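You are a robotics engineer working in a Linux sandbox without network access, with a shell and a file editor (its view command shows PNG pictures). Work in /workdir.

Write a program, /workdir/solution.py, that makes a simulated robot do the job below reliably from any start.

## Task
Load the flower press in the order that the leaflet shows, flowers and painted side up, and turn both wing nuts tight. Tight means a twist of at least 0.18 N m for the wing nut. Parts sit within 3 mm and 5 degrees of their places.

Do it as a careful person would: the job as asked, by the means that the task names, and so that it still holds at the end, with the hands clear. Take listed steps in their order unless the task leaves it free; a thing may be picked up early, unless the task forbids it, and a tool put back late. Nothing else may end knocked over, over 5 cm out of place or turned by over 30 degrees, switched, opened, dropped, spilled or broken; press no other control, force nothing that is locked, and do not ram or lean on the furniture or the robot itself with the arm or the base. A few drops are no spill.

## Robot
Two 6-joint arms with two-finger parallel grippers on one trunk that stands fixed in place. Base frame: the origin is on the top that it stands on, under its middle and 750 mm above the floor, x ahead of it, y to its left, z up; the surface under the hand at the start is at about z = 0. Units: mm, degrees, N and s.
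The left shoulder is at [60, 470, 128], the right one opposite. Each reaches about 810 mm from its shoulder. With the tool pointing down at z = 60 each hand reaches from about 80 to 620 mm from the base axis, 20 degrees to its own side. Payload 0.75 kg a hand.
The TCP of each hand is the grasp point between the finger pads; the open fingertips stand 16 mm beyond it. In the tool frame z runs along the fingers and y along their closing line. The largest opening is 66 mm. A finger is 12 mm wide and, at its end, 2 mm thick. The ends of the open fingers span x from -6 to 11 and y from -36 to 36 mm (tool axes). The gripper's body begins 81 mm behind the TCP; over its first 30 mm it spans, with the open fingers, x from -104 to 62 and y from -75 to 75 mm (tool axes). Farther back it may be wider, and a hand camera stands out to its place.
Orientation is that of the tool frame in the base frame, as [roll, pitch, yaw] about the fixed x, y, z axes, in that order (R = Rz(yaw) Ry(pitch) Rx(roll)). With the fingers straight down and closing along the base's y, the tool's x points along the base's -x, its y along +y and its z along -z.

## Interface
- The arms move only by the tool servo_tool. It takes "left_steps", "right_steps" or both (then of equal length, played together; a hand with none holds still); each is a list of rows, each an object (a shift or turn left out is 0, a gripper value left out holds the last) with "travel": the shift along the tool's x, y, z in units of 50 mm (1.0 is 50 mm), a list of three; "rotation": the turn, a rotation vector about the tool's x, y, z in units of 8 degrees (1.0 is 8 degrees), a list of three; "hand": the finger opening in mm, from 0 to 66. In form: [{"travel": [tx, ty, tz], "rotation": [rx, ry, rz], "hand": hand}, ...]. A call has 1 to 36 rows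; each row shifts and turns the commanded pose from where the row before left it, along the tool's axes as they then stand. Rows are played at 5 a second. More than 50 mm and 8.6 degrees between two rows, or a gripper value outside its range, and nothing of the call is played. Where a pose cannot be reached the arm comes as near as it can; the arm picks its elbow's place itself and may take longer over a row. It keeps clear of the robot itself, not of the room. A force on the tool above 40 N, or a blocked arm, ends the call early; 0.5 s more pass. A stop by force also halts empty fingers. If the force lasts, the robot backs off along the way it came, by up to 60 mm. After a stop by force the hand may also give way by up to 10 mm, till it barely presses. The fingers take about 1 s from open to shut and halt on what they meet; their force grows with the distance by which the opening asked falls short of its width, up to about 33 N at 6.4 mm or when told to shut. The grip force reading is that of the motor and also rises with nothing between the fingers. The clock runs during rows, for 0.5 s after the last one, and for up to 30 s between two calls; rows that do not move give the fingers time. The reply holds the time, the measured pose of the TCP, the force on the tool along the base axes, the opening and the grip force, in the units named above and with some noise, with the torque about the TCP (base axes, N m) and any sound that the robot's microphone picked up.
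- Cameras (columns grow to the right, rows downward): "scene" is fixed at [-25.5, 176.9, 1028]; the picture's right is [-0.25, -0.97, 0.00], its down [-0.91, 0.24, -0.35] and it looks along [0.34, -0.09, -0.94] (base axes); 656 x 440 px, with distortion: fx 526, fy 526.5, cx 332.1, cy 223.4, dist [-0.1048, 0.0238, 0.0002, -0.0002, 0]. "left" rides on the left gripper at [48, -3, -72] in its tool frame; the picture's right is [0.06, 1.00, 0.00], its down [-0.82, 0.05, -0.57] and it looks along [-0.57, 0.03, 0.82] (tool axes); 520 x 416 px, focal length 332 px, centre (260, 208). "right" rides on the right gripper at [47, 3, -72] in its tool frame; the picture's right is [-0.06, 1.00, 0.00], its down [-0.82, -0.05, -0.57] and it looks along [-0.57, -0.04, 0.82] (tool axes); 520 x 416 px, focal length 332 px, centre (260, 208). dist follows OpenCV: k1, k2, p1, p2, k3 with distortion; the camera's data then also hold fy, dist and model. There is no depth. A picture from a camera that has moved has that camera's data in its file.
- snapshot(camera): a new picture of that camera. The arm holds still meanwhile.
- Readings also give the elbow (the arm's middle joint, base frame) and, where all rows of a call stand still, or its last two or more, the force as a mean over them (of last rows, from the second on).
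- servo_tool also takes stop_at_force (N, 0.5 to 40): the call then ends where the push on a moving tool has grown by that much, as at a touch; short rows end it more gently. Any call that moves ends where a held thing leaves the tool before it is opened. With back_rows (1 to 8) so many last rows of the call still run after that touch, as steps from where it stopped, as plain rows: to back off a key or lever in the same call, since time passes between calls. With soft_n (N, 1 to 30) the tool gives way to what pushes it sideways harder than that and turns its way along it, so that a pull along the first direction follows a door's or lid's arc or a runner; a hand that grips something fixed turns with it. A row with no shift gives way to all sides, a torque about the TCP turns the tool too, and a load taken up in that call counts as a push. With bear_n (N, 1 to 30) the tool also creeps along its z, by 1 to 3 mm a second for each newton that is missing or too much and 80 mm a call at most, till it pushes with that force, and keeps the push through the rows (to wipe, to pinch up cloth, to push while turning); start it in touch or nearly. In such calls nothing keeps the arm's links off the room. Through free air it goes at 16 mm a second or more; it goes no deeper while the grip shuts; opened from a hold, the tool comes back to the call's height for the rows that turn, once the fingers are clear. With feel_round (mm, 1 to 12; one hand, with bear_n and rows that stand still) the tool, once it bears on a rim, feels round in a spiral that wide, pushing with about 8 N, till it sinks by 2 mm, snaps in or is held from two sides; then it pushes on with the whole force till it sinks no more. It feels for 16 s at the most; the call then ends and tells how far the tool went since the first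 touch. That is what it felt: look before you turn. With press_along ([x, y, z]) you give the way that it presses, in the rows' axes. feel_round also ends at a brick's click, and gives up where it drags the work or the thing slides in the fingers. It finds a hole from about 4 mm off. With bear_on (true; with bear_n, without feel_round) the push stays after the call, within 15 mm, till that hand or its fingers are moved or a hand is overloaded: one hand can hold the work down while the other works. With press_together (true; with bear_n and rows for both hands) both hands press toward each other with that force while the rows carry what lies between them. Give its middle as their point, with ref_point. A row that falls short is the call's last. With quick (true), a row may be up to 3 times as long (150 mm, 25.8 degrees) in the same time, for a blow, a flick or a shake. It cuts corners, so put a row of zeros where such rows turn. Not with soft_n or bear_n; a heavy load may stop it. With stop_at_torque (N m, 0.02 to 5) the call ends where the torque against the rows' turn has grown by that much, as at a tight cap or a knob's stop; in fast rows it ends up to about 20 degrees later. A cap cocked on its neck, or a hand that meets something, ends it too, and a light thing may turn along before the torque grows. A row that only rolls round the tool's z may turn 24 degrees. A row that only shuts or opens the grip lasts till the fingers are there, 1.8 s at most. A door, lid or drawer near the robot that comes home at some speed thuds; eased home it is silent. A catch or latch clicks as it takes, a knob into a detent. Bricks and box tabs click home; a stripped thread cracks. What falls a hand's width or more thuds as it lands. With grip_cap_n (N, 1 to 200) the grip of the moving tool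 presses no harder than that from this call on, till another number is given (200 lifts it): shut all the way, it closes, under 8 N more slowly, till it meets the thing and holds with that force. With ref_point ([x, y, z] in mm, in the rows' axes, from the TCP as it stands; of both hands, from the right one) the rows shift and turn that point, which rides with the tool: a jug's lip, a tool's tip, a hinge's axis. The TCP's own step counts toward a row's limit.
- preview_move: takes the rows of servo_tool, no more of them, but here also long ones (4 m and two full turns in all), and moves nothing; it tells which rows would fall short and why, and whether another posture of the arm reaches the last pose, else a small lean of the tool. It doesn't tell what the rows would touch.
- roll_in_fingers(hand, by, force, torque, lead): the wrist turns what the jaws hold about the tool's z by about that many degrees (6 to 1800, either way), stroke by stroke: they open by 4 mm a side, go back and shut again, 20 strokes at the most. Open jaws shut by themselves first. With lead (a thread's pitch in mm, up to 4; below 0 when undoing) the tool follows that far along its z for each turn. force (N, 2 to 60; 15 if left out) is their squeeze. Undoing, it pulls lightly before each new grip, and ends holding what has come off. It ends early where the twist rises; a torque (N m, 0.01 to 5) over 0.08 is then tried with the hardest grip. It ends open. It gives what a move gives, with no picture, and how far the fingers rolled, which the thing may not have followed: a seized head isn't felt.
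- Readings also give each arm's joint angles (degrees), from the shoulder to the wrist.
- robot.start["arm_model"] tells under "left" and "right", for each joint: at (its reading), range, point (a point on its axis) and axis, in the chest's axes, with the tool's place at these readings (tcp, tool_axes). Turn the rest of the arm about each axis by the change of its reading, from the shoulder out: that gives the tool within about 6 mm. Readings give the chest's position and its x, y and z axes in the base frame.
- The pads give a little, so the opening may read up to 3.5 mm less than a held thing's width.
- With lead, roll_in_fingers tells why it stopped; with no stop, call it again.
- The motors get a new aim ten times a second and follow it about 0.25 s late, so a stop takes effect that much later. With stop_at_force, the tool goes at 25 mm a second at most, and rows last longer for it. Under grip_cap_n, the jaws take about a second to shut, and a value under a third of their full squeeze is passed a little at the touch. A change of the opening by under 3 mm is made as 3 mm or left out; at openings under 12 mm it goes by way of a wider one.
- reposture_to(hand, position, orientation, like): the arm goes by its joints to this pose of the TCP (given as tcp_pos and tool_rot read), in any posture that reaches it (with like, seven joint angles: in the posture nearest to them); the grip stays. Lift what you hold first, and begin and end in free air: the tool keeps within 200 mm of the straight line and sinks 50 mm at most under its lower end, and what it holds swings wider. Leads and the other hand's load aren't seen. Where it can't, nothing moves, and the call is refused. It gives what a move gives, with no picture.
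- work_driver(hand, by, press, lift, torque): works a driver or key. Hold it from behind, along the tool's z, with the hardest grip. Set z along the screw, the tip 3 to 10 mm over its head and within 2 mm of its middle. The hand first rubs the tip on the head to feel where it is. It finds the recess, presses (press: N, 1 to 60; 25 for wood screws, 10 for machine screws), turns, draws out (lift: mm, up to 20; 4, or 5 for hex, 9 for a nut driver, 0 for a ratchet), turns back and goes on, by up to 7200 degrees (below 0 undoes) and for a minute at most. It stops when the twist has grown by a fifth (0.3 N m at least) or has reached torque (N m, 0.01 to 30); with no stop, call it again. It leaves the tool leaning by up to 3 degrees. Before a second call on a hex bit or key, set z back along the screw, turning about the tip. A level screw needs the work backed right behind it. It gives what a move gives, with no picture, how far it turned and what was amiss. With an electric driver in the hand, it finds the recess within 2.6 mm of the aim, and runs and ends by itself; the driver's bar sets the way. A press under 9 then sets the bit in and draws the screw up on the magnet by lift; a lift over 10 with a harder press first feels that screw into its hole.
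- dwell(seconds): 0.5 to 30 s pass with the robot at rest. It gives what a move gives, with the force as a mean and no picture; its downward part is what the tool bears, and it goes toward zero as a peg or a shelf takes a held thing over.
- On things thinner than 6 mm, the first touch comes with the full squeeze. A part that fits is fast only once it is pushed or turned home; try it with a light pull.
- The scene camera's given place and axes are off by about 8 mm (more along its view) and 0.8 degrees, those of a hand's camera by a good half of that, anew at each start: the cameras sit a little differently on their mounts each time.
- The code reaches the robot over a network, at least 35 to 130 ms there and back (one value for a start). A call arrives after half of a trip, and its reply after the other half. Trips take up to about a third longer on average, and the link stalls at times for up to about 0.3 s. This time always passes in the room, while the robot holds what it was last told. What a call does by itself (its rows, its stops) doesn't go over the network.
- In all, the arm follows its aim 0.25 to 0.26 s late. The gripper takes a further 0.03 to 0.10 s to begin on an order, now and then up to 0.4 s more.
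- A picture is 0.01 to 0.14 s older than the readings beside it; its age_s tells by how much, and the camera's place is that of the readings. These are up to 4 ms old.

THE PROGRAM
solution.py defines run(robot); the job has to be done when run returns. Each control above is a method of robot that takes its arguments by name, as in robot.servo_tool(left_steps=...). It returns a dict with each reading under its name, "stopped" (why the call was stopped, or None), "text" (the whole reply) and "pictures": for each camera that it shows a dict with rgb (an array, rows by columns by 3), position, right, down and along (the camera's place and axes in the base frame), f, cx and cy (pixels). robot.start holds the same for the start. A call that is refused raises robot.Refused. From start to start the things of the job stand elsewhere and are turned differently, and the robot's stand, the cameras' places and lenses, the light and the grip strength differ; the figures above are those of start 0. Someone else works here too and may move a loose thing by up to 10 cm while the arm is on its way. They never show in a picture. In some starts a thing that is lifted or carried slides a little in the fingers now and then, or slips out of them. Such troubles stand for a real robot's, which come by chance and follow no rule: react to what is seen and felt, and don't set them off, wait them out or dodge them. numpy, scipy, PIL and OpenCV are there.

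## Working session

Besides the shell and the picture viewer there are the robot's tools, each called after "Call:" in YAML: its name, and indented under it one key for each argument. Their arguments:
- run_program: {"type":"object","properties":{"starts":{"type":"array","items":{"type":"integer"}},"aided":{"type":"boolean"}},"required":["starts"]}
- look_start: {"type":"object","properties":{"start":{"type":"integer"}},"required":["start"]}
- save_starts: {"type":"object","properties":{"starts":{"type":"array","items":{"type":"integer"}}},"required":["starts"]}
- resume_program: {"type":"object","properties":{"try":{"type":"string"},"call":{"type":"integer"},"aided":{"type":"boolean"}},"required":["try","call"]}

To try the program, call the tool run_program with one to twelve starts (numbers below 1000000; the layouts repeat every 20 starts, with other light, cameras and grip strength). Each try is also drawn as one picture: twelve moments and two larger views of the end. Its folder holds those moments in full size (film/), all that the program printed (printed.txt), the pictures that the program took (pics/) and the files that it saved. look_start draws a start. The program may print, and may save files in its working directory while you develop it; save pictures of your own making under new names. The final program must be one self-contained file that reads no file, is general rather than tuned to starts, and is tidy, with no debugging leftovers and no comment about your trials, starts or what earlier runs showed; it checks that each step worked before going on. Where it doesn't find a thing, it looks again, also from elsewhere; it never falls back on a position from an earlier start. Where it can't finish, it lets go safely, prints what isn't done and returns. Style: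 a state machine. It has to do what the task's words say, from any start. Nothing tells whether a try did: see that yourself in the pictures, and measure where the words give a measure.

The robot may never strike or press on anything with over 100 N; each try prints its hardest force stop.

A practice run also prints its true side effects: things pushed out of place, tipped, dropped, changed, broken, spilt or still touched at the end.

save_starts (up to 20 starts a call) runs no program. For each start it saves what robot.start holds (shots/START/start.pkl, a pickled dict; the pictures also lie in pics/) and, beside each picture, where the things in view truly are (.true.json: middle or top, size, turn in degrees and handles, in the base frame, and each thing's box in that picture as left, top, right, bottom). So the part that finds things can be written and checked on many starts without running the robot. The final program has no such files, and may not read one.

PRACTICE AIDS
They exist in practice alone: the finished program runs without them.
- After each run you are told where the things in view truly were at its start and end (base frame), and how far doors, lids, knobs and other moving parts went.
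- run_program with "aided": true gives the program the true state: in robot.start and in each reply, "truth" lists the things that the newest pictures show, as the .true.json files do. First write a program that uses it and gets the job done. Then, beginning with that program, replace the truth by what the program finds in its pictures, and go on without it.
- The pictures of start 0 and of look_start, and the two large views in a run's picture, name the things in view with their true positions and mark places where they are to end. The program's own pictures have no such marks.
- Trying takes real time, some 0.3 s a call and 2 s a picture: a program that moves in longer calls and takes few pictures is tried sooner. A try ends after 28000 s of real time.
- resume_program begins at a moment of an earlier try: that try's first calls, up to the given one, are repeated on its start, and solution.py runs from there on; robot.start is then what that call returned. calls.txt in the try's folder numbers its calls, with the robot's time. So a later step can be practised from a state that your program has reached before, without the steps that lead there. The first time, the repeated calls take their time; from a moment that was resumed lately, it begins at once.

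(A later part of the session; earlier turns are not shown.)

View /workdir/v/m.png

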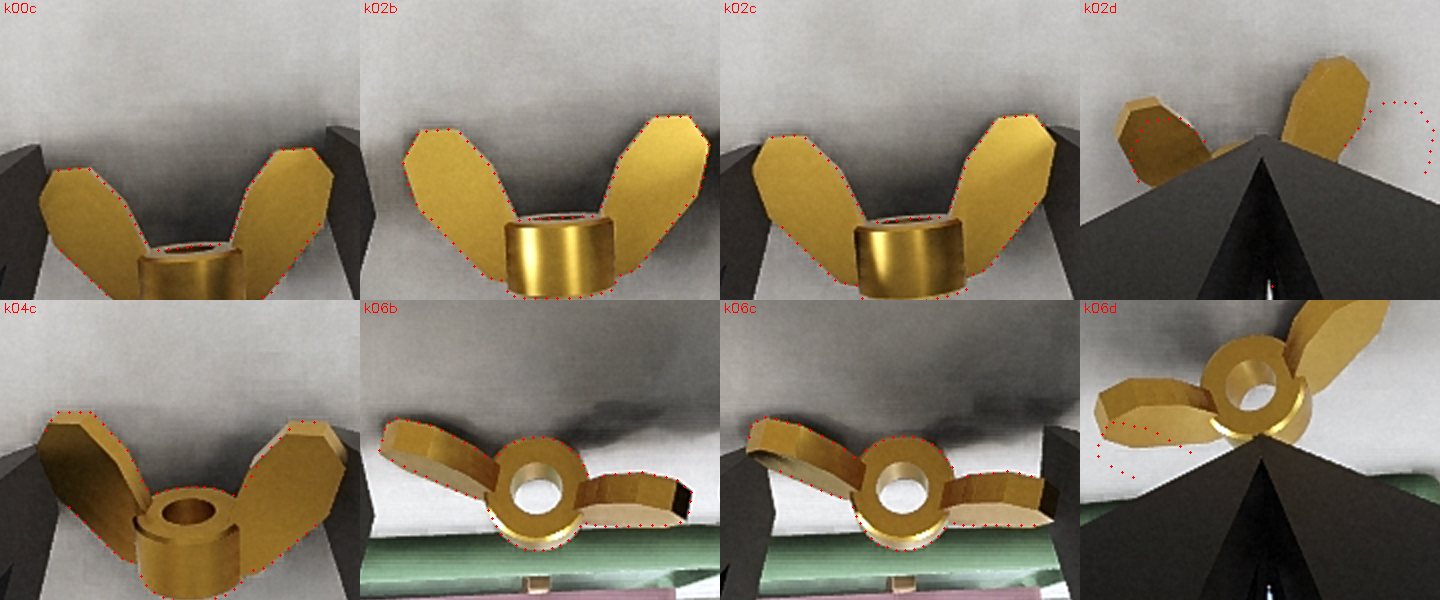

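```bash
cd /workdir && ls && wc -l src/*.py && cat src/a_head.py src/b_view.py
```

```text
__pycache__
build.sh
cal0.pkl
cal1.py
cal2.py
cal3.pkl
cal3.py
cal6.pkl
calb0.pkl
calb3.pkl
calb6.pkl
col.py
dev.py
ex2.py
exp1.py
fing.py
fing2.py
hk.py
lib.py
mont.py
nx.py
off.py
old
pics
press.py
ringviews.pkl
runs
shots
small0.pkl
small1.pkl
small10.pkl
small11.pkl
small12.pkl
small15.pkl
small16.pkl
small9.pkl
solution.py
src
start0
t1.py
t10.py
t11.py
t12.py
t13.py
t14.py
t15.py
t16.py
t17.py
t18.py
t19.py
t2.py
t20.py
t21.py
t3.py
t4.py
t5.py
t6.py
t7.py
t8.py
t9.py
v
vis0.py
  220 src/a_head.py
  558 src/b_view.py
  315 src/c_arm.py
  106 src/d_hand.py
  160 src/e_job.py
  138 src/f_plates.py
  175 src/g_nuts.py
  173 src/h_states.py
 1845 total
"""Loads the flower press in the leaflet's order and tightens both wing nuts.

Lengths are in mm, angles in degrees. A pose is a 4 x 4 matrix. "Read" poses are those the motors
report; "true" poses include the joint and camera errors, which each arm measures with its own camera.
"""
import collections
import itertools

import cv2
import numpy as np
from scipy.optimize import linear_sum_assignment

# Parts
PLATE_LENGTH, PLATE_WIDTH, HOLE_X, HOLE_R = 170.0, 52.0, 68.0, 3.4
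THICKNESS = {"card": 4.0, "lavender": 4.0, "fern": 4.0, "daisy": 4.0, "board": 10.0, "spacer": 13.0, "washer": 2.0,
             "nut": 16.5}
RING_RADIUS = {"spacer": 10.0, "washer": 10.8}
RING_BEVEL = {"spacer": 0.75, "washer": 0.3}
BASE_LENGTH, BASE_WIDTH, BASE_TOP, BASE_SIDE = 209.0, 83.3, 14.2, 10.5
BOLT_R, BOLT_TOP = 3.0, 80.0
# A wing nut's frame lies midway between its wing tips, with y along the wings.
HUB_R, HUB_TOP, WING_HALF, NUT_MIDDLE, NUT_SPAN, PITCH = 6.8, -7.2, 1.6, -6.5, 36.8, 1.0
WING = np.array([(6, -14.9), (9.4, -13.9), (17.4, -4.2), (18.4, 0.3), (16.1, 4), (11.9, 4.1), (8.1, -0.4), (5.3, -6.7)])
RAIL_TOP, TRAY_FLOOR = 14.0, 5.0

# Hand, in the tool frame. The finger's outline is given from its inner face at the tip.
FINGER = np.array([[13.8, 12.4, -10.0], [8.2, 1.8, 16.1], [8.2, 0.2, 16.1], [-1.5, 0.1, 15.9], [-15.8, 4.0, -25.0]])
TIP_X, TIP_Z, OPEN = 3.3, 16.0, 66.0
TRAVEL_Z = 125.0
HAND_BOXES = [((-120, -26, -137), (-40, 26, -92)), ((-25, -78, -97), (25, 78, -71)), ((20, -15, -92), (62, 15, -69)),
              ((-30, -58, -72), (30, 58, -30)), ((-45, -45, -265), (45, 45, -97))]
HAND_POINTS = np.array([point for low, high in HAND_BOXES for point in itertools.product(*np.linspace(low, high, 3).T)])
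LEAN_CAMERA_DOWN, LEAN_BRACKET_DOWN = 53.0, 43.0

# The leaflet is a standing tent card. Its frame lies in the middle of its front foot, with x toward its back.
LEAFLET_WIDTH, LEAFLET_HEIGHT, LEAFLET_LEAN = 420.0, 265.0, 28.0

# Both hands reach both bolts from straight above only while the base lies along x at this place.
WORK_X, BASE_GYRATION = 270.0, 105.0
# Places on the bare table where the right hand has room to lean while it stands the wing nuts up.
PARKING = [(125.0, -175.0), (125.0, -265.0)]

# A nut is run down in full strokes for this many degrees, then in steps till the wrist reads this twist (N m).
# The reading includes the wrist's friction, so it is set well above the 0.18 N m asked for.
FREE_RUN, TIGHT = 1600.0, 0.42
# Where the wing tips lie along the tool's z in a turning grip: there they catch in the fingers' hollows.
NUT_DEPTH = -8.0

# Joint friction: the middle and the half width of the band of commands in which a joint stays put.
BAND_MIDDLE = np.array([0.0, -0.35, 0.15, 0.1, -0.1, 0.0])
BAND = np.array([0.4, 0.7, -0.8, 0.35, 0.5, 0.4])
SHOULDER = np.eye(6)[1]

X, Y, Z = np.eye(3)
UPSIDE_DOWN = np.diag([-1.0, 1.0, -1.0])


class Trouble(Exception):
    """A step did not work out."""


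# ---------------------------------------------------------------- geometry

def rot(vector):
    return cv2.Rodrigues(np.radians(np.asarray(vector, float)))[0]


def rotvec(matrix):
    return np.degrees(cv2.Rodrigues(np.ascontiguousarray(matrix[:3, :3]))[0].ravel())


def frame(rotation=None, position=(0, 0, 0)):
    pose = np.eye(4)
    if rotation is not None:
        pose[:3, :3] = rotation
    pose[:3, 3] = position
    return pose


def shift(x=0.0, y=0.0, z=0.0):
    return frame(None, (x, y, z))


def turn(axis, angle):
    return frame(rot(np.asarray(axis, float) * angle))


def flat(x, y, z, yaw):
    return frame(rot(Z * yaw), (x, y, z))


def twist(six):
    return frame(rot(six[3:]), six[:3])


def untwist(pose):
    return np.r_[pose[:3, 3], rotvec(pose)]


def inv(pose):
    return frame(pose[:3, :3].T, -pose[:3, :3].T @ pose[:3, 3])


def apply(pose, points):
    return np.asarray(points, float) @ pose[:3, :3].T + pose[:3, 3]


def unit(vector):
    return vector / (np.linalg.norm(vector, axis=-1, keepdims=True) + 1e-12)


def heading(pose):
    return np.degrees(np.arctan2(pose[1, 0], pose[0, 0]))


def tilt(pose):
    return np.degrees(np.arccos(np.clip(pose[2, 2], -1, 1)))


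def wrap(angle, period=360.0):
    return (angle + period / 2) % period - period / 2


def levelled(pose, z, near):
    """A pose laid level at height z, and turned by half a turn if that brings its heading closer to near."""
    return flat(*pose[:2, 3], z, near + wrap(heading(pose) - near, 180))


def apart(a, b):
    """Level distance between two poses."""
    return np.linalg.norm(a[:2, 3] - b[:2, 3])


def along_wings(nut, near):
    """The yaw nearest to near at which the fingers close along a nut's wings."""
    return near + wrap(np.degrees(np.arctan2(-nut[0, 1], nut[1, 1])) - near, 180)


def pointing_down(position, yaw, pitch=0.0):
    """A tool pose whose camera faces along the heading yaw; pitch turns its gaze toward the vertical."""
    return frame(rot(Z * yaw) @ rot(Y * pitch) @ UPSIDE_DOWN, position)


def gauss_newton(residuals, x, rounds, step=0.01):
    """Minimises the sum of squares of what residuals(x) gives; returns x and the normal matrix."""
    for _ in range(rounds):
        r = residuals(x)
        jac = np.stack([(residuals(x + e * step) - r) / step for e in np.eye(len(x))], 1)
        normal = jac.T @ jac + 1e-9 * np.eye(len(x))
        x = x - np.linalg.solve(normal, jac.T @ r)
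    return x, normal


class Chain:
    """The kinematics of one arm."""

    MOVING = [0, 1, 3, 4, 5, 6]

    def __init__(self, start, side):
        model = start["arm_model"][side]
        chest = frame(np.array(start["chest axes"]).T, start["chest position"])
        self.home = np.array(model["at"])[self.MOVING]
        self.limits = np.array(model["range"])[self.MOVING]
        self.points = apply(chest, np.array(model["point"])[self.MOVING])
        self.axes = unit(np.array(model["axis"])[self.MOVING] @ chest[:3, :3].T)
        self.tool = read_pose(start, side)
        self.shoulder = self.points[1]

    def forward(self, q):
        """The tool's pose, and each joint's axis and a point on it."""
        pose, axes, points = np.eye(4), [], []
        for axis, point, angle in zip(self.axes, self.points, q - self.home):
            axes.append(pose[:3, :3] @ axis)
            points.append(pose[:3, :3] @ point + pose[:3, 3])
            rotation = rot(axis * angle)
            pose = pose @ frame(rotation, point - rotation @ point)
        return pose @ self.tool, np.array(axes), np.array(points)

    def pose(self, q):
        return self.forward(q)[0]

    def jacobian(self, q):
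        pose, axes, points = self.forward(q)
        return pose, np.vstack([np.radians(np.cross(axes, pose[:3, 3] - points)).T, axes.T])

    def inverse(self, pose, q=None):
        """Joint angles for a pose, elbow up and wrist unflipped unless q says otherwise; None if there are none."""
        seeded = q is not None
        if not seeded:
            q = self.home * [1, 1, 1, 0, 1, 1]
            way, was = pose[:2, 3] - self.shoulder[:2], self.tool[:2, 3] - self.shoulder[:2]
            q[0] += self.axes[0, 2] * wrap(np.degrees(np.arctan2(way[1], way[0]) - np.arctan2(was[1], was[0])))
            rest = self.pose(q)[:3, :3].T @ pose[:3, :3]
            spin = np.degrees(np.arctan2(rest[1, 0] - rest[0, 1], rest[0, 0] + rest[1, 1]))
            q[5] += spin * np.sign(self.axes[5] @ self.tool[:3, 2])
        for _ in range(40):
            now, jac = self.jacobian(q)
            error = np.r_[pose[:3, 3] - now[:3, 3], rotvec(pose[:3, :3] @ now[:3, :3].T)]
            if np.abs(error).max() < 2e-3:
                return q if seeded else np.r_[q[:5], wrap(q[5])]
            change = np.linalg.solve(jac.T @ jac + 1e-6 * np.eye(6), jac.T @ error)
            q = q + change * min(1.0, 20 / np.abs(change).max())
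        return None

    def margin(self, q):
        """Degrees left to the nearest joint limit, stretched elbow or straight wrist."""
        if q is None:
            return -1e3
        return min((q - self.limits[:, 0]).min(), (self.limits[:, 1] - q).min(), q[2] - 12, q[4] - 12)


def read_pose(reply, side):
    roll, pitch, yaw = reply[side + "_tool_rot"]
    return frame(rot(Z * yaw) @ rot(Y * pitch) @ rot(X * roll), reply[side + "_tcp_pos"])


def camera_pose(picture):
    u, _, vt = np.linalg.svd(np.array([picture["right"], picture["down"], picture["along"]], float).T)
    return frame(u @ vt, picture["position"])


# ---------------------------------------------------------------- outlines
# An outline is, for an eye given in the thing's frame: edge points, outward normals and tangents.

def join(*outlines):
    return tuple(np.vstack(parts) for parts in zip(*outlines))


def level_edge(points, normals):
    return points, normals, np.cross(Z, normals)


def slab_outline(eye, length, width, height):
    """The silhouette of a slab with round corners whose top is at z = 0."""
    xs, ys = np.linspace(6 - length / 2, length / 2 - 6, 40), np.linspace(6 - width / 2, width / 2 - 6, 16)
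    points = np.array([(x, s * width / 2, 0) for s in (1, -1) for x in xs]
                      + [(s * length / 2, y, 0) for s in (1, -1) for y in ys])
    normals = np.array([Y * s for s in (1, -1) for _ in xs] + [X * s for s in (1, -1) for _ in ys])
    points[((eye - points) * normals).sum(1) > 0, 2] = -height
    return level_edge(points, normals)


def circle_outline(centre, radius, count=16, eye=None, side=0):
    """A level circle; with an eye, only its near (side 1) or far (side -1) part."""
    angles = np.arange(count) * 2 * np.pi / count
    normals = np.c_[np.cos(angles), np.sin(angles), 0 * angles]
    if side:
        normals = normals[side * (normals @ (eye - centre) - radius) > 0]
    return level_edge(centre + radius * normals, normals)


def rod_outline(eye, centre, radius, low, high, count):
    """The two flanks of an upright cylinder."""
    way = eye[:2] - centre[:2]
    middle, half = np.arctan2(way[1], way[0]), np.arccos(min(1.0, radius / (np.linalg.norm(way) + 1e-6)))
    normals = np.repeat([[np.cos(a), np.sin(a), 0] for a in (middle + half, middle - half)], count, 0)
    points = np.r_[centre[:2], 0] + radius * normals + np.outer(np.tile(np.linspace(low, high, count), 2), Z)
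    return points, normals, np.tile(Z, (2 * count, 1))


def plate_outline(kind):
    def outline(eye):
        return join(slab_outline(eye, PLATE_LENGTH, PLATE_WIDTH, THICKNESS[kind]),
                    circle_outline(X * HOLE_X, HOLE_R), circle_outline(-X * HOLE_X, HOLE_R))
    return outline


def ring_outline(kind):
    """A spacer or a washer whose top is at z = 0."""
    radius, height, bevel = RING_RADIUS[kind], THICKNESS[kind], RING_BEVEL[kind]

    def outline(eye):
        parts = [circle_outline(-bevel * Z, radius, 56, eye, -1), circle_outline((bevel - height) * Z, radius, 56, eye, 1)]
        if kind == "spacer":
            return join(*parts, circle_outline(0 * Z, HOLE_R, 20))
        if np.hypot(*eye[:2]) > 0.3 * eye[2] and eye[2] < 120:
            parts.append(circle_outline(0 * Z, radius - bevel, 56, eye, 1))
        return join(*parts, circle_outline(0 * Z, HOLE_R, 28, eye, 1), circle_outline(-height * Z, HOLE_R, 28, eye, -1))
    return outline


def nut_bodies():
    """The corners of a wing nut's hub and of both its wings."""
    rim = circle_outline(0 * Z, HUB_R, 20)[0]
    wing = np.array([(x, y, z) for y, z in WING for x in (WING_HALF, -WING_HALF)])
    return [np.vstack([rim + Z * (0.3 - THICKNESS["nut"]), rim + Z * (HUB_TOP - 0.3)]), wing, wing * [1, -1, 1]]


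def nut_outline(eye, bodies=nut_bodies()):
    """The silhouette of a wing nut."""
    ahead = unit(Z * NUT_MIDDLE - eye)
    side = unit(np.cross(ahead, X if abs(ahead[0]) < 0.7 else Y))
    axes = np.array([side, np.cross(ahead, side)])

    def seen(points):
        return (points - eye) @ axes.T / ((points - eye) @ ahead)[:, None] * np.linalg.norm(eye)

    hulls = [body[cv2.convexHull(seen(body).astype(np.float32), returnPoints=False).ravel()] for body in bodies]
    parts = []
    for hull in hulls:
        edges = np.roll(hull, -1, 0) - hull
        ends = np.r_[0, np.cumsum(np.linalg.norm(edges @ axes.T, axis=1))]
        along = np.arange(0.5, ends[-1], 1.3)
        edge = np.searchsorted(ends, along) - 1
        points = hull[edge] + ((along - ends[edge]) / np.diff(ends)[edge])[:, None] * edges[edge]
        normals, outside = unit(np.cross(edges[edge], ahead)), np.ones(len(points), bool)
        for other in hulls:
            if other is not hull:
                corners = seen(other)
                inward = unit(np.roll(corners, -1, 0) - corners)[:, ::-1] * [-1, 1]
                outside &= ((seen(points)[:, None] - corners) * inward).sum(2).min(1) < -0.4
        parts.append((points[outside], normals[outside], unit(edges[edge])[outside]))
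    return join(*parts)


def behind_box(eye, points, low, high):
    """Which points a box hides from the eye."""
    ray = points - eye + 1e-9
    a, b = (np.asarray(low) - eye) / ray, (np.asarray(high) - eye) / ray
    enter, leave = np.minimum(a, b).max(1), np.maximum(a, b).min(1)
    return (enter < leave) & (enter < 1) & (leave > 0)


def base_outline(stack, covered=(0.0, 0.0)):
    """The base under plates of this height; covered tells how far other parts reach up each bolt beyond that."""
    def outline(eye):
        parts, top = [slab_outline(eye, BASE_LENGTH, BASE_WIDTH, BASE_SIDE)], BOLT_TOP - BASE_TOP
        for x, extra in zip((HOLE_X, -HOLE_X), covered):
            low = stack + extra + 4
            if low < top - 3:
                parts.append(rod_outline(eye, X * x, BOLT_R, low, top - 2, max(4, int((top - low) / 3))))
                parts.append(circle_outline(np.array([x, 0, top - 0.4]), BOLT_R - 0.1, 24, eye, -1))
        points, normals, tangents = join(*parts)
        half = np.array([PLATE_LENGTH / 2 + 3, PLATE_WIDTH / 2 + 3, 0])
        keep = ~behind_box(eye, points, -half, half + Z * (stack + 1)) | (stack == 0)
        return points[keep], normals[keep], tangents[keep]
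    return outline


def finger_outline(opening):
    def outline(eye):
        parts = []
        for s in (1, -1):
            corners = (FINGER + Y * opening / 2) * [1, s, 1]
            for a, b, count, normal in ((0, 1, 14, X), (2, 3, 10, -Y * s), (3, 4, 16, -Y * s)):
< truncated lines 419-596 >
...hat lies level near this pose (base frame)."""
        camera = self.camera
        seen = inv(camera) @ pose
        if reach:
            seen = self.slide(outline, seen, reach, swing)
        doubt = self.arm.doubt
        fit = self.fit(outline, seen, [8, 8, 0.6 * doubt, 0.2 * doubt, 0.2 * doubt, 6],
                       (12, 9, 6, 4, 3, 2, 2) if doubt > 2 else (7, 5, 3, 2, 2))
        fit.seen, fit.pose = fit.pose, camera @ fit.pose
        return fit

    def held(self, kind, held, spread):
        """The fit of a part between the fingers, near this pose in the tool's frame."""
        prior = inv(self.arm.mount) @ held
        if kind in RING_RADIUS:
            self.free = np.ones_like(self.free)
            outline, reaches = ring_outline(kind), (3, 2, 2)
        else:
            outline, reaches = nut_outline if kind == "nut" else plate_outline(kind), (6, 4, 3, 2, 2)
        starts = [shift(x) for x in (0, 1.2, -1.2, 2.5, -2.5, 4, -4)]
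        starts += [shift(x) @ turn(Y, s * spread[4]) for x in (0, 2, -2) for s in (1, -1)]
        fit = max((self.fit(outline, prior @ start, spread, reaches, prior) for start in starts), key=lambda fit: fit.count)
        fit.pose = self.arm.mount @ fit.pose
        return fit

    def clutter(self, pose, gap):
        """How much there is to see where two fingers would come down beside a part, along the y axis of its pose."""
        xs, ys = np.meshgrid(np.arange(-8, 8.1), np.arange(gap, gap + 9.1))
        sides = [self.sample(self.lab, self.pixels(apply(pose, np.dstack([xs, s * ys, 0 * xs])))) for s in (1, -1)]
        return sum(np.abs(np.gradient(side, axis=(0, 1))).mean() for side in sides)

    def from_above(self, z, scale=2.5, reach=330.0):
        """A grid of points on the level z round the spot looked at, their pixels and which are visible."""
        middle = self.on_level(self.centre - [0, 60], z)
        steps = np.arange(-reach, reach, scale)
        grid = np.dstack([*np.meshgrid(middle[0] + steps, middle[1] + steps), np.full((len(steps),) * 2, z)])
        pixels = self.pixels(grid)
        steep = np.linalg.norm(grid[..., :2] - self.camera[:2, 3], axis=2) < 1.8 * (self.camera[2, 3] - z)
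        return grid, pixels, self.sees(pixels) & steep

    def stencil(self, z, layers, period=180, most=4, scale=2.5):
        """Level poses at which coloured boxes match best.

        Each layer is (colour mask, weight, box, box cut out of it), a box being (middle x, length, width).
        """
        grid, pixels, visible = self.from_above(z, scale)
        steps = np.arange(-125, 125.1, scale)
        xs, ys = np.meshgrid(steps, steps)
        maps = [self.sample(layer[0].astype(np.float32), pixels) * visible for layer in layers]
        visible = visible.astype(np.float32)
        best, best_yaw = np.full(visible.shape, -9.0), np.zeros(visible.shape)
        for yaw in range(0, period, 6):
            c, s = np.cos(np.radians(yaw)), np.sin(np.radians(yaw))
            u, v, score = c * xs + s * ys, c * ys - s * xs, 0
            for image, (_, weight, *boxes) in zip(maps, layers):
                inside = [(abs(u - x) <= length / 2) & (abs(v) <= width / 2) for x, length, width in boxes]
                kernel = (inside[0] & ~inside[1] if len(boxes) > 1 else inside[0]).astype(np.float32)
                kernel /= kernel.sum()
                cover = cv2.filter2D(visible, -1, kernel, borderType=cv2.BORDER_CONSTANT)
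                share = cv2.filter2D(image, -1, kernel, borderType=cv2.BORDER_CONSTANT)
                score = score + weight * share / (0.3 + 0.7 * cover)
            best_yaw[score > best] = yaw
            best = np.maximum(best, score)
        found = []
        for _ in range(most):
            at = np.unravel_index(best.argmax(), best.shape)
            found.append((best[at], flat(*grid[at], best_yaw[at])))
            local = apply(inv(found[-1][1]), grid)
            best[(abs(local[..., 0]) < 100) & (abs(local[..., 1]) < 45)] = -9
        return found

    def share(self, mask, pose, length, width):
        """The part of a level box's visible area that the mask covers, and the part that is visible."""
        xs, ys = np.meshgrid(np.linspace(-length / 2, length / 2, 41), np.linspace(-width / 2, width / 2, 15))
        pixels = self.pixels(apply(pose, np.dstack([xs, ys, 0 * xs])))
        visible = self.sees(pixels)
        return (self.sample(mask.astype(np.float32), pixels) * visible).sum() / max(1, visible.sum()), visible.mean()

    def plate_kind(self, pose):
        """Which plate lies at this pose, by its colours; None if none."""
        shares = {name: self.share(self.colour(name), pose, PLATE_LENGTH - 10, PLATE_WIDTH - 8)[0]
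                  for name in ("tan", "pink", "blue", "teal", "purple", "plain")}
        if shares["purple"] > 0.03 and shares["plain"] > 0.35:
            return "lavender"
        for name, kind, least in (("tan", "card", 0.7), ("teal", "board", 0.4), ("blue", "daisy", 0.3),
                                  ("pink", "fern", 0.3)):
            if shares[name] > least:
                return kind
        return None

    def plates(self, kind):
        """Fits of all plates of this kind in view, whether on the tray's rails or lower down."""
        whole, around = (0, PLATE_LENGTH, PLATE_WIDTH), (0, PLATE_LENGTH + 24, PLATE_WIDTH + 24)
        if kind == "lavender":
            mask = self.colour("purple")
            body = mask | self.colour("plain")
            layers = [(mask, 1.2, (31, 50, 28)), (body, 0.4, whole), (body, -0.3, around, whole)]
        else:
            mask = self.colour({"card": "tan", "fern": "pink", "daisy": "blue", "board": "teal"}[kind])
            layers = [(mask, 1, (0, PLATE_LENGTH, PLATE_WIDTH), (0, 110, 30)), (mask, -1, around, whole)]
        if mask.sum() < 100:
            return []
        fits = []
        for level in (RAIL_TOP, 0.0):
            z = level + THICKNESS[kind]
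            for score, pose in self.stencil(z, layers, 360 if kind == "lavender" else 180, 4 if kind == "card" else 1):
                if score > 0.4 and all(apart(pose, other.pose) > 35 for other in fits):
                    fit = self.locate(plate_outline(kind), pose, 8, 6)
                    if fit.good(count=50) and self.plate_kind(fit.pose) == kind:
                        fits.append(fit)
            if fits and kind != "card":
                break
        return fits

    def base(self, stack, covered):
        """The fit of the press's base, if it is in view."""
        mask, whole = self.colour("tan"), (0, BASE_LENGTH + 4, BASE_WIDTH + 4)
        around = (0, BASE_LENGTH + 34, BASE_WIDTH + 34)
        layers = [(mask, 1, whole, (0, PLATE_LENGTH, PLATE_WIDTH)), (mask | self.colour("tray"), -1, around, whole)]
        for score, pose in self.stencil(BASE_TOP - 3, layers, most=2):
            if score > 0.35:
                fit = self.locate(base_outline(stack, covered), shift(z=3) @ pose, 10, 6)
                if fit.good():
                    return fit
        return None

    def rings(self, kind, z):
        """Fits of the spacers or washers in view whose tops lie at about this height."""
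        grid, pixels, visible = self.from_above(z, 1.0, 230.0)
        lab, radius = self.sample(self.lab, pixels), RING_RADIUS[kind]
        tint = self.sample(self.colour("tan" if kind == "spacer" else "steel").astype(np.float32), pixels) * visible
        face, rim, bore = np.zeros((3, *visible.shape), np.float32)
        for angle in np.arange(12) * np.pi / 6:
            def at(image, distance):
                return np.roll(image, np.round(distance * np.array([np.sin(angle), np.cos(angle)])).astype(int), (0, 1))
            face += at(tint, 7) / 12
            rim += np.minimum(np.linalg.norm(at(lab, radius + 2.5) - at(lab, radius - 2.5), axis=2) / 9, 1) / 12
            bore += np.minimum(np.linalg.norm(at(lab, 6) - at(lab, 2), axis=2) / 12, 1) / 12
        score, fits = face * rim * bore, []
        while score.max() > 0.3 and len(fits) < 6:
            spot = grid[np.unravel_index(score.argmax(), score.shape)]
            score[np.linalg.norm(grid - spot, axis=2) < 16] = 0
            fit = self.fit(ring_outline(kind), inv(self.camera) @ shift(*spot), (3, 3, 3, 1, 1, 1), (4, 3, 2, 2))
            fit.pose = self.camera @ fit.pose
            fits.append(fit)
        return fits

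    def shows_ring(self, kind, pose):
        """Whether a spacer or a washer sits level on a bolt at this pose."""
        fit = triangulate([self], ring_outline(kind), pose, (3, 3, 1.5, 1, 1, 0.1), (12, 9, 6, 4, 3))
        face = np.array([circle_outline(0 * Z, radius, 24)[0] for radius in (6, 7, 8, 9)])
        pixels = self.pixels(apply(fit.pose, face))
        tan, teal = (self.sample(self.colour(name).astype(np.float32), pixels).mean() for name in ("tan", "teal"))
        LOG.append((kind, round(fit.share, 2), fit.count, round(tan, 2), round(teal, 2), (fit.pose - pose)[:3, 3]))  # dev
        return (fit.good(0.5, 20) and np.linalg.norm((fit.pose - pose)[:3, 3]) < 6.5 and teal < 0.15
                and (tan > 0.4) == (kind == "spacer"))

    def brassiness(self):
        """From 0 to 1, how much each pixel looks like brass; a glaring highlight may be."""
        yellow = np.clip((-self.blue - 0.3) / 0.3, 0, 1) * (self.red > -0.08) * (self.bright > 0.12)
        return np.maximum(yellow, 0.6 * np.clip((self.bright - 1.0) / 0.1, 0, 1)).astype(np.float32)

    def brass_spots(self):
        """Places on the table where there is about a nut's worth of brass."""
        grid, pixels, visible = self.from_above(8.0, 2.0, 260.0)
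        brass = self.sample(self.colour("brass").astype(np.float32), pixels) * visible
        amount = 4 * cv2.filter2D(brass, -1, cv2.getStructuringElement(cv2.MORPH_ELLIPSE, (25, 25)).astype(np.float32))
        spots = []
        while amount.max() > 45 and len(spots) < 5:
            near = np.linalg.norm(grid - grid[np.unravel_index(amount.argmax(), amount.shape)], axis=2) < 25
            spots.append(np.average(grid[near], 0, brass[near] + 1e-6))
            amount[np.linalg.norm(grid - spots[-1], axis=2) < 42] = 0
        return spots

    def nut_guesses(self, spot, most=8):
        """Poses of a nut near a spot whose silhouettes best match the brass in the picture."""
        image, into, guesses = cv2.GaussianBlur(self.brassiness(), (0, 0), 1.0), inv(self.camera), []
        grid = np.arange(-12, 12.1, 1.5)
        offsets = np.array([(x, y, 0) for x in grid for y in grid])
        moved = self.pixels(spot + offsets) - self.pixels(spot)
        for lean, period in ((0, 180), (25, 360), (75, 360), (95, 360), (114, 360)):
            for yaw in range(0, period, 10):
                pose = flat(*spot, yaw) @ turn(Y, lean) @ shift(z=-NUT_MIDDLE)
                _, pixels, across = self.trace(nut_outline, into @ pose)
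                tried = pixels + moved[:, None]
                if len(pixels) > 40:
                    score = (self.sample(image, tried - 2.5 * across) - self.sample(image, tried + 2.5 * across)).sum(1)
                    guesses.append((score.max() / (len(pixels) + 30), shift(*offsets[score.argmax()]) @ pose))
        return [pose for _, pose in sorted(guesses, key=lambda guess: -guess[0])[:most]]


def locate_nut(views, guesses):
    """The best fit of a loose wing nut, from these guesses at its pose."""
    fits = [triangulate(views, nut_outline, pose, (6, 6, 6, 10, 15, 10), (9, 6, 4, 3, 3, 2)) for pose in guesses]
    return max(fits, key=lambda fit: fit.share, default=Fit(None))


# ---------------------------------------------------------------- the leaflet

# How strongly a panel that shows each plate is tinted green, yellow, pink and blue.
DRAWN = {"card": (0.01, 0.33, 0.01, 0.01), "lavender": (0.0, 0.13, 0.02, 0.0), "fern": (0.0, 0.12, 0.14, 0.0),
         "daisy": (0.12, 0.13, 0.02, 0.07), "board": (0.42, 0.13, 0.0, 0.0)}


def stroke(y, height, length, slope=0.0):
    """Points along a line on the leaflet's sheet, given by its middle, in the leaflet's frame."""
    along = np.linspace(-length / 2, length / 2, 14)
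    return apply(turn(Y, LEAFLET_LEAN), np.c_[0 * along, y + along, height + slope * along])


def locate_leaflet(views):
    """The leaflet's pose, found by its two drawings of the finished press, and how well they match (0 to 1)."""
    teal = np.vstack([stroke(-143, 38, 80), stroke(-143, 57, 80), stroke(-22, 53, 70, 0.25)])
    brown = np.vstack([stroke(-143, 29, 100), stroke(-143, 66, 100), stroke(-15, 29, 80, 0.24)])
    paper = np.vstack([stroke(-143, 16, 100), stroke(-143, 79, 100), stroke(-15, 14, 80, 0.24)])
    layers = []
    for view in views:
        tints = [np.clip(-view.red / 0.3, 0, 1), np.clip(-view.blue / 0.35, 0, 1) * (view.red > 0)]
        layers += [(view, image.astype(np.float32), points)
                   for image, points in zip(tints + [1 - np.maximum(*tints)], (teal, brown, paper))]

    def search(middle, reach, step):
        xs, ys, yaws = (np.arange(m - r, m + r + 0.1, s) for m, r, s in zip(middle, reach, step))
        places, best = np.array([(x, y, 0) for x in xs for y in ys]), (-1, middle)
        for yaw in yaws:
            hits, seen = np.zeros((2, len(layers), len(places)))
            for i, (view, image, points) in enumerate(layers):
                pixels = view.pixels(apply(turn(Z, yaw), points) + places[:, None])
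                visible = view.sees(pixels)
                hits[i], seen[i] = (view.sample(image, pixels) * visible).mean(1), visible.mean(1)
            hits, seen = (values.reshape(-1, 3, len(places)).sum(0) for values in (hits, seen))
            score = (hits / np.maximum(seen, 0.9)).prod(0) ** (1 / 3)
            best = max(best, (score.max(), (*places[score.argmax(), :2], yaw)))
        return best

    score, (x, y, yaw) = search(search((550, 20, 0), (102, 228, 16), (6, 8, 8))[1], (9, 9, 6), (1.5, 1.5, 1))
    return flat(x, y, 0, yaw), score


def read_leaflet(views, leaflet):
    """The plates that panels 2 to 9 show, in order; None if a panel is not in view."""
    kinds, costs = ["card"] * 3 + list(DRAWN), []
    for panel in range(1, 9):
        y, height = 161 - 79.5 * (panel % 5), 218 - 85 * (panel // 5)
        patch, tints = apply(leaflet, [stroke(y, height + up, 50, 0.25) for up in np.arange(-22, 22.1, 1.5)]), []
        for view in views:
            if view.sees(view.pixels(patch)).all():
                rgb = view.sample(view.rgb, view.pixels(patch)).reshape(-1, 3)
                rgb = rgb / np.median(rgb[rgb.sum(1) >= np.percentile(rgb.sum(1), 75)], 0)
                red, blue = np.log(rgb[:, [0, 2]] / rgb[:, [1]]).T
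                tints.append(np.percentile([-red, -blue, red + blue, blue], 90, axis=1))
        if not tints:
            return None
        costs.append([np.linalg.norm(np.mean(tints, 0) - DRAWN[kind]) for kind in kinds])
    return [kinds[column] for column in linear_sum_assignment(costs)[1]]
LOG = []  # dev
```

```bash
cd /workdir && cat hk.py dev.py ex2.py build.sh
```

```text
from exp1 import *
import traceback
def guarded(f):
    def run(robot):
        try: f(robot)
        except Exception: pr(traceback.format_exc())
    return run
def ntrue(w): return true(w,'nut')
def nxy(p): return np.r_[p[:3,3],np.degrees(np.arctan2(p[1,1],p[0,1])),tilt(p),np.degrees(np.arcsin(p[2,1]))]
class Stop(BaseException): pass
def hooks(w,J,until=None):
    n=[0]; t0=time.time()
    def shot(v,pose,name):
        n[0]+=1; u=np.clip(v.project(pose[:3,3]).astype(int)*2,130,[910,700])
        cv2.imwrite(f'n{n[0]:02d}_{name}.png',draw(v,[(nut_outline,pose)],2)[u[1]-130:u[1]+130,u[0]-130:u[0]+130])
    def hook(what,h,*a):
        while P.LOG: pr('  ringcheck',*P.LOG.pop(0))
        if what=='state':
            pr('STATE',a[0],(J.parts or [None])[0],'t',round(w.t),'call',w.n,'real',round(time.time()-t0),None if J.base is None else xyh(J.base)[[0,1,3]],true(w,'base')[:1])
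            if a[0] not in('survey',):
                with open(f'ck_{w.n}.pkl','wb') as f: Pk(f).dump((w.n,J))
            if until and until(a[0],J): raise Stop
        elif what=='trouble': pr('TROUBLE',round(w.t),'call',w.n,*a,J.link.reply.get('stopped'))
        elif what=='hover':
            on,held=a; pr('  hover',round(w.t),untwist(inv(shift(z=6)@on)@h.pose)[[0,1,2,5]],'held',rd(held))
        elif what=='end':
            on,ends,fit=a; pr('  end',ends,round(fit.share,2),fit.count,rd(fit.pose))
        elif what=='laid':
            v,kind,f,p=a; pr('  laid',kind,(f.pose-p)[:3,3],round(f.share,2),f.count,v.plate_kind(f.pose))
        elif what=='plate':
            f,p,v,kind=a
            if f.pose is not None: pr('  plate',xyh(f.pose),(f.pose-p)[:3,3],round(f.share,2),f.count,v.plate_kind(f.pose))
        elif what=='close':
            f,p=a; pr('  close',(f.pose-p)[:3,3],round(f.share,2),f.count)
        elif what=='ring':
            f,vs,kind=a; pr('  ring',xyh(f.pose),round(f.share,2),f.count,[t[0] for t in true(w,kind)])
        elif what=='gripped': pr('  gripped',a[0],a[1][:3,3],a[2])
        elif what=='nut':
            f,vs=a[:2]
            if f.pose is None: pr('  nut none'); return
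            pr('  nut',round(w.t),nxy(f.pose),round(f.share,2),f.count,*a[2:],ntrue(w)); shot(vs[0],inv(vs[0].camera)@f.pose,'nut')
        elif what=='before':
            v,f,nut=a; pr('  before',round(w.t),(v.camera@f.pose-nut)[:3,3],round(f.share,2),f.count); shot(v,f.pose,'before')
        elif what=='held':
            v,f=a; pr('  held',round(w.t),rd(f.pose),round(f.share,2),f.count,ntrue(w)); shot(v,inv(h.mount)@f.pose,'held')
        elif what=='meet':
            v,f=a; pr('  meet',round(w.t),'q6',round(h.q[5]),rd(f.pose),round(f.share,2),f.count,(h.pose@f.pose)[:3,3],true(w,'base'))
        elif what=='pressing':
            pr('  pressing',round(w.t),(h.pose-a[0])[:3,3],J.link.reply[h.side+'_wrist_force'])
        else: pr(' ',what,round(w.t),*a)
    Bench.hook=staticmethod(hook)
def go(robot,until=None,ck=None,state='survey'):
    w=Wrap(robot); J=load(w,ck) if ck else Job(w)
    if ck:
        J.link.robot=w
        if 'left_tcp_pos' in robot.start: J.link.reply=robot.start
    hooks(w,J,until)
    try: J.run(getattr(J,state)); pr('END',round(w.t),J.undone())
    except Stop: pr('stopped early')
    except Exception: pr(traceback.format_exc())
"""dev harness: logging, checkpoints, truth"""
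import sys, os, pickle, time, copy
sys.path.insert(0,'/workdir')
import numpy as np, cv2
import press as P
from press import *
np.set_printoptions(precision=2,suppress=True,linewidth=170)
OUT=None
def pr(*a):
    global OUT
    if OUT is None: OUT=open('out.txt','w')
    print(*a,file=OUT,flush=True)
REC=None
def strip(r):
    r=dict(r)
    if 'pictures' in r: r['pictures']={c:{a:b for a,b in p.items() if a!='rgb'} for c,p in r['pictures'].items()}
    return r
def rec(x):
    global REC
    if REC is None: REC=open('rec.pkl','wb')
    pickle.dump(x,REC); REC.flush()
class Wrap:
    """counts calls, keeps newest truth"""
    def __init__(s,robot,n=0):
        s._r=robot; s.start=robot.start; s.Refused=robot.Refused; s.n=n; s.truth=robot.start.get('truth'); s.t=0
        pickle.dump(robot.start,open('start.pkl','wb'))
    def __getattr__(s,name):
        f=getattr(s._r,name)
        def g(**k):
            s.n+=1
            try: r=f(**k)
            except s.Refused as e:
                rec((name,k,'refused '+str(e))); raise
            rec((name,k,strip(r)))
            if r.get('truth'): s.truth=r['truth']
            if 'time_s' in r: s.t=r['time_s']
            return r
        return g
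def true(w,word):
    return [(t['centre'],t['yaw'],t['tilt']) for t in (w.truth or []) if word in t['name']]
class Pk(pickle.Pickler):
    def persistent_id(s,o): return 'robot' if isinstance(o,Wrap) else None
def save(w,obj,name):
    with open(f'ck_{name}.pkl','wb') as f:
        p=Pk(f);p.dump((w.n,obj))
    pr('checkpoint',name,'call',w.n,'t',w.t)
def load(w,path):
    class U(pickle.Unpickler):
        def persistent_load(s,i): return w
    n,obj=U(open(path,'rb')).load()
    if w is not None: w.n=n
    return obj
def draw(v,items,scale=1):
    im=np.clip(v.rgb[...,::-1]*255,0,255).astype(np.uint8)
    im=cv2.resize(im,None,fx=scale,fy=scale,interpolation=cv2.INTER_CUBIC)
    for outline,pose in items:
        _,px,_=v.trace(outline,pose)
        for u in (px+.5)*scale-.5: cv2.circle(im,(int(round(u[0])),int(round(u[1]))),0 if scale==1 else 1,(0,0,255),-1)
    return im
def xyh(p): return np.r_[p[:3,3],heading(p),tilt(p)]
from hk import *
def begin(robot,ck):
    w=Wrap(robot); J=load(w,ck); J.link.robot=w
    if 'left_tcp_pos' in robot.start: J.link.reply=robot.start
    hooks(w,J); return w,J
def F(J,h): return np.array(J.link.reply[h.side+'_wrist_force'])
def land(J,h,pose,rise,within):
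    goal=h.solve(pose)
    c=h.hover(h.true_pose(goal-rise*h.down(goal)),within); f0=F(J,h)[2]
    c=h.sink(c,(h.pose-pose)[2,3]+1,rows=5)
    for _ in range(4):
        z=h.pose[2,3]; pr('    land',round((h.pose-pose)[2,3],1),F(J,h))
        if F(J,h)[2]>8: break
        c=h.sink(c,3,rows=2)
        if z-h.pose[2,3]<.4: break
    h.follow([c+SHOULDER*(h.q-c)],rest=1); pr('    eased',round((h.pose-pose)[2,3],1),F(J,h))
def see(h,held,name,spread=(3,3,2,4,6,8)):
    v=h.look(); f=v.fit(nut_outline,inv(h.mount)@held,spread,(14,9,6,4,3,2)); p=h.mount@f.pose
    cv2.imwrite(name+'.png',draw(v,[(nut_outline,f.pose)],2)[130:430,340:700])
    return p,round(f.share,2)
def desc(p):
    a=p[:3,2]; y=p[:3,1]*np.sign(p[1,1])
    return np.r_[p[:3,3],np.degrees(np.arctan2(a[0],-a[2])),np.degrees(np.arcsin(y[0])),np.degrees(np.arcsin(y[2]))]
#!/bin/bash
cd /workdir; cat src/*.py > press.py
```

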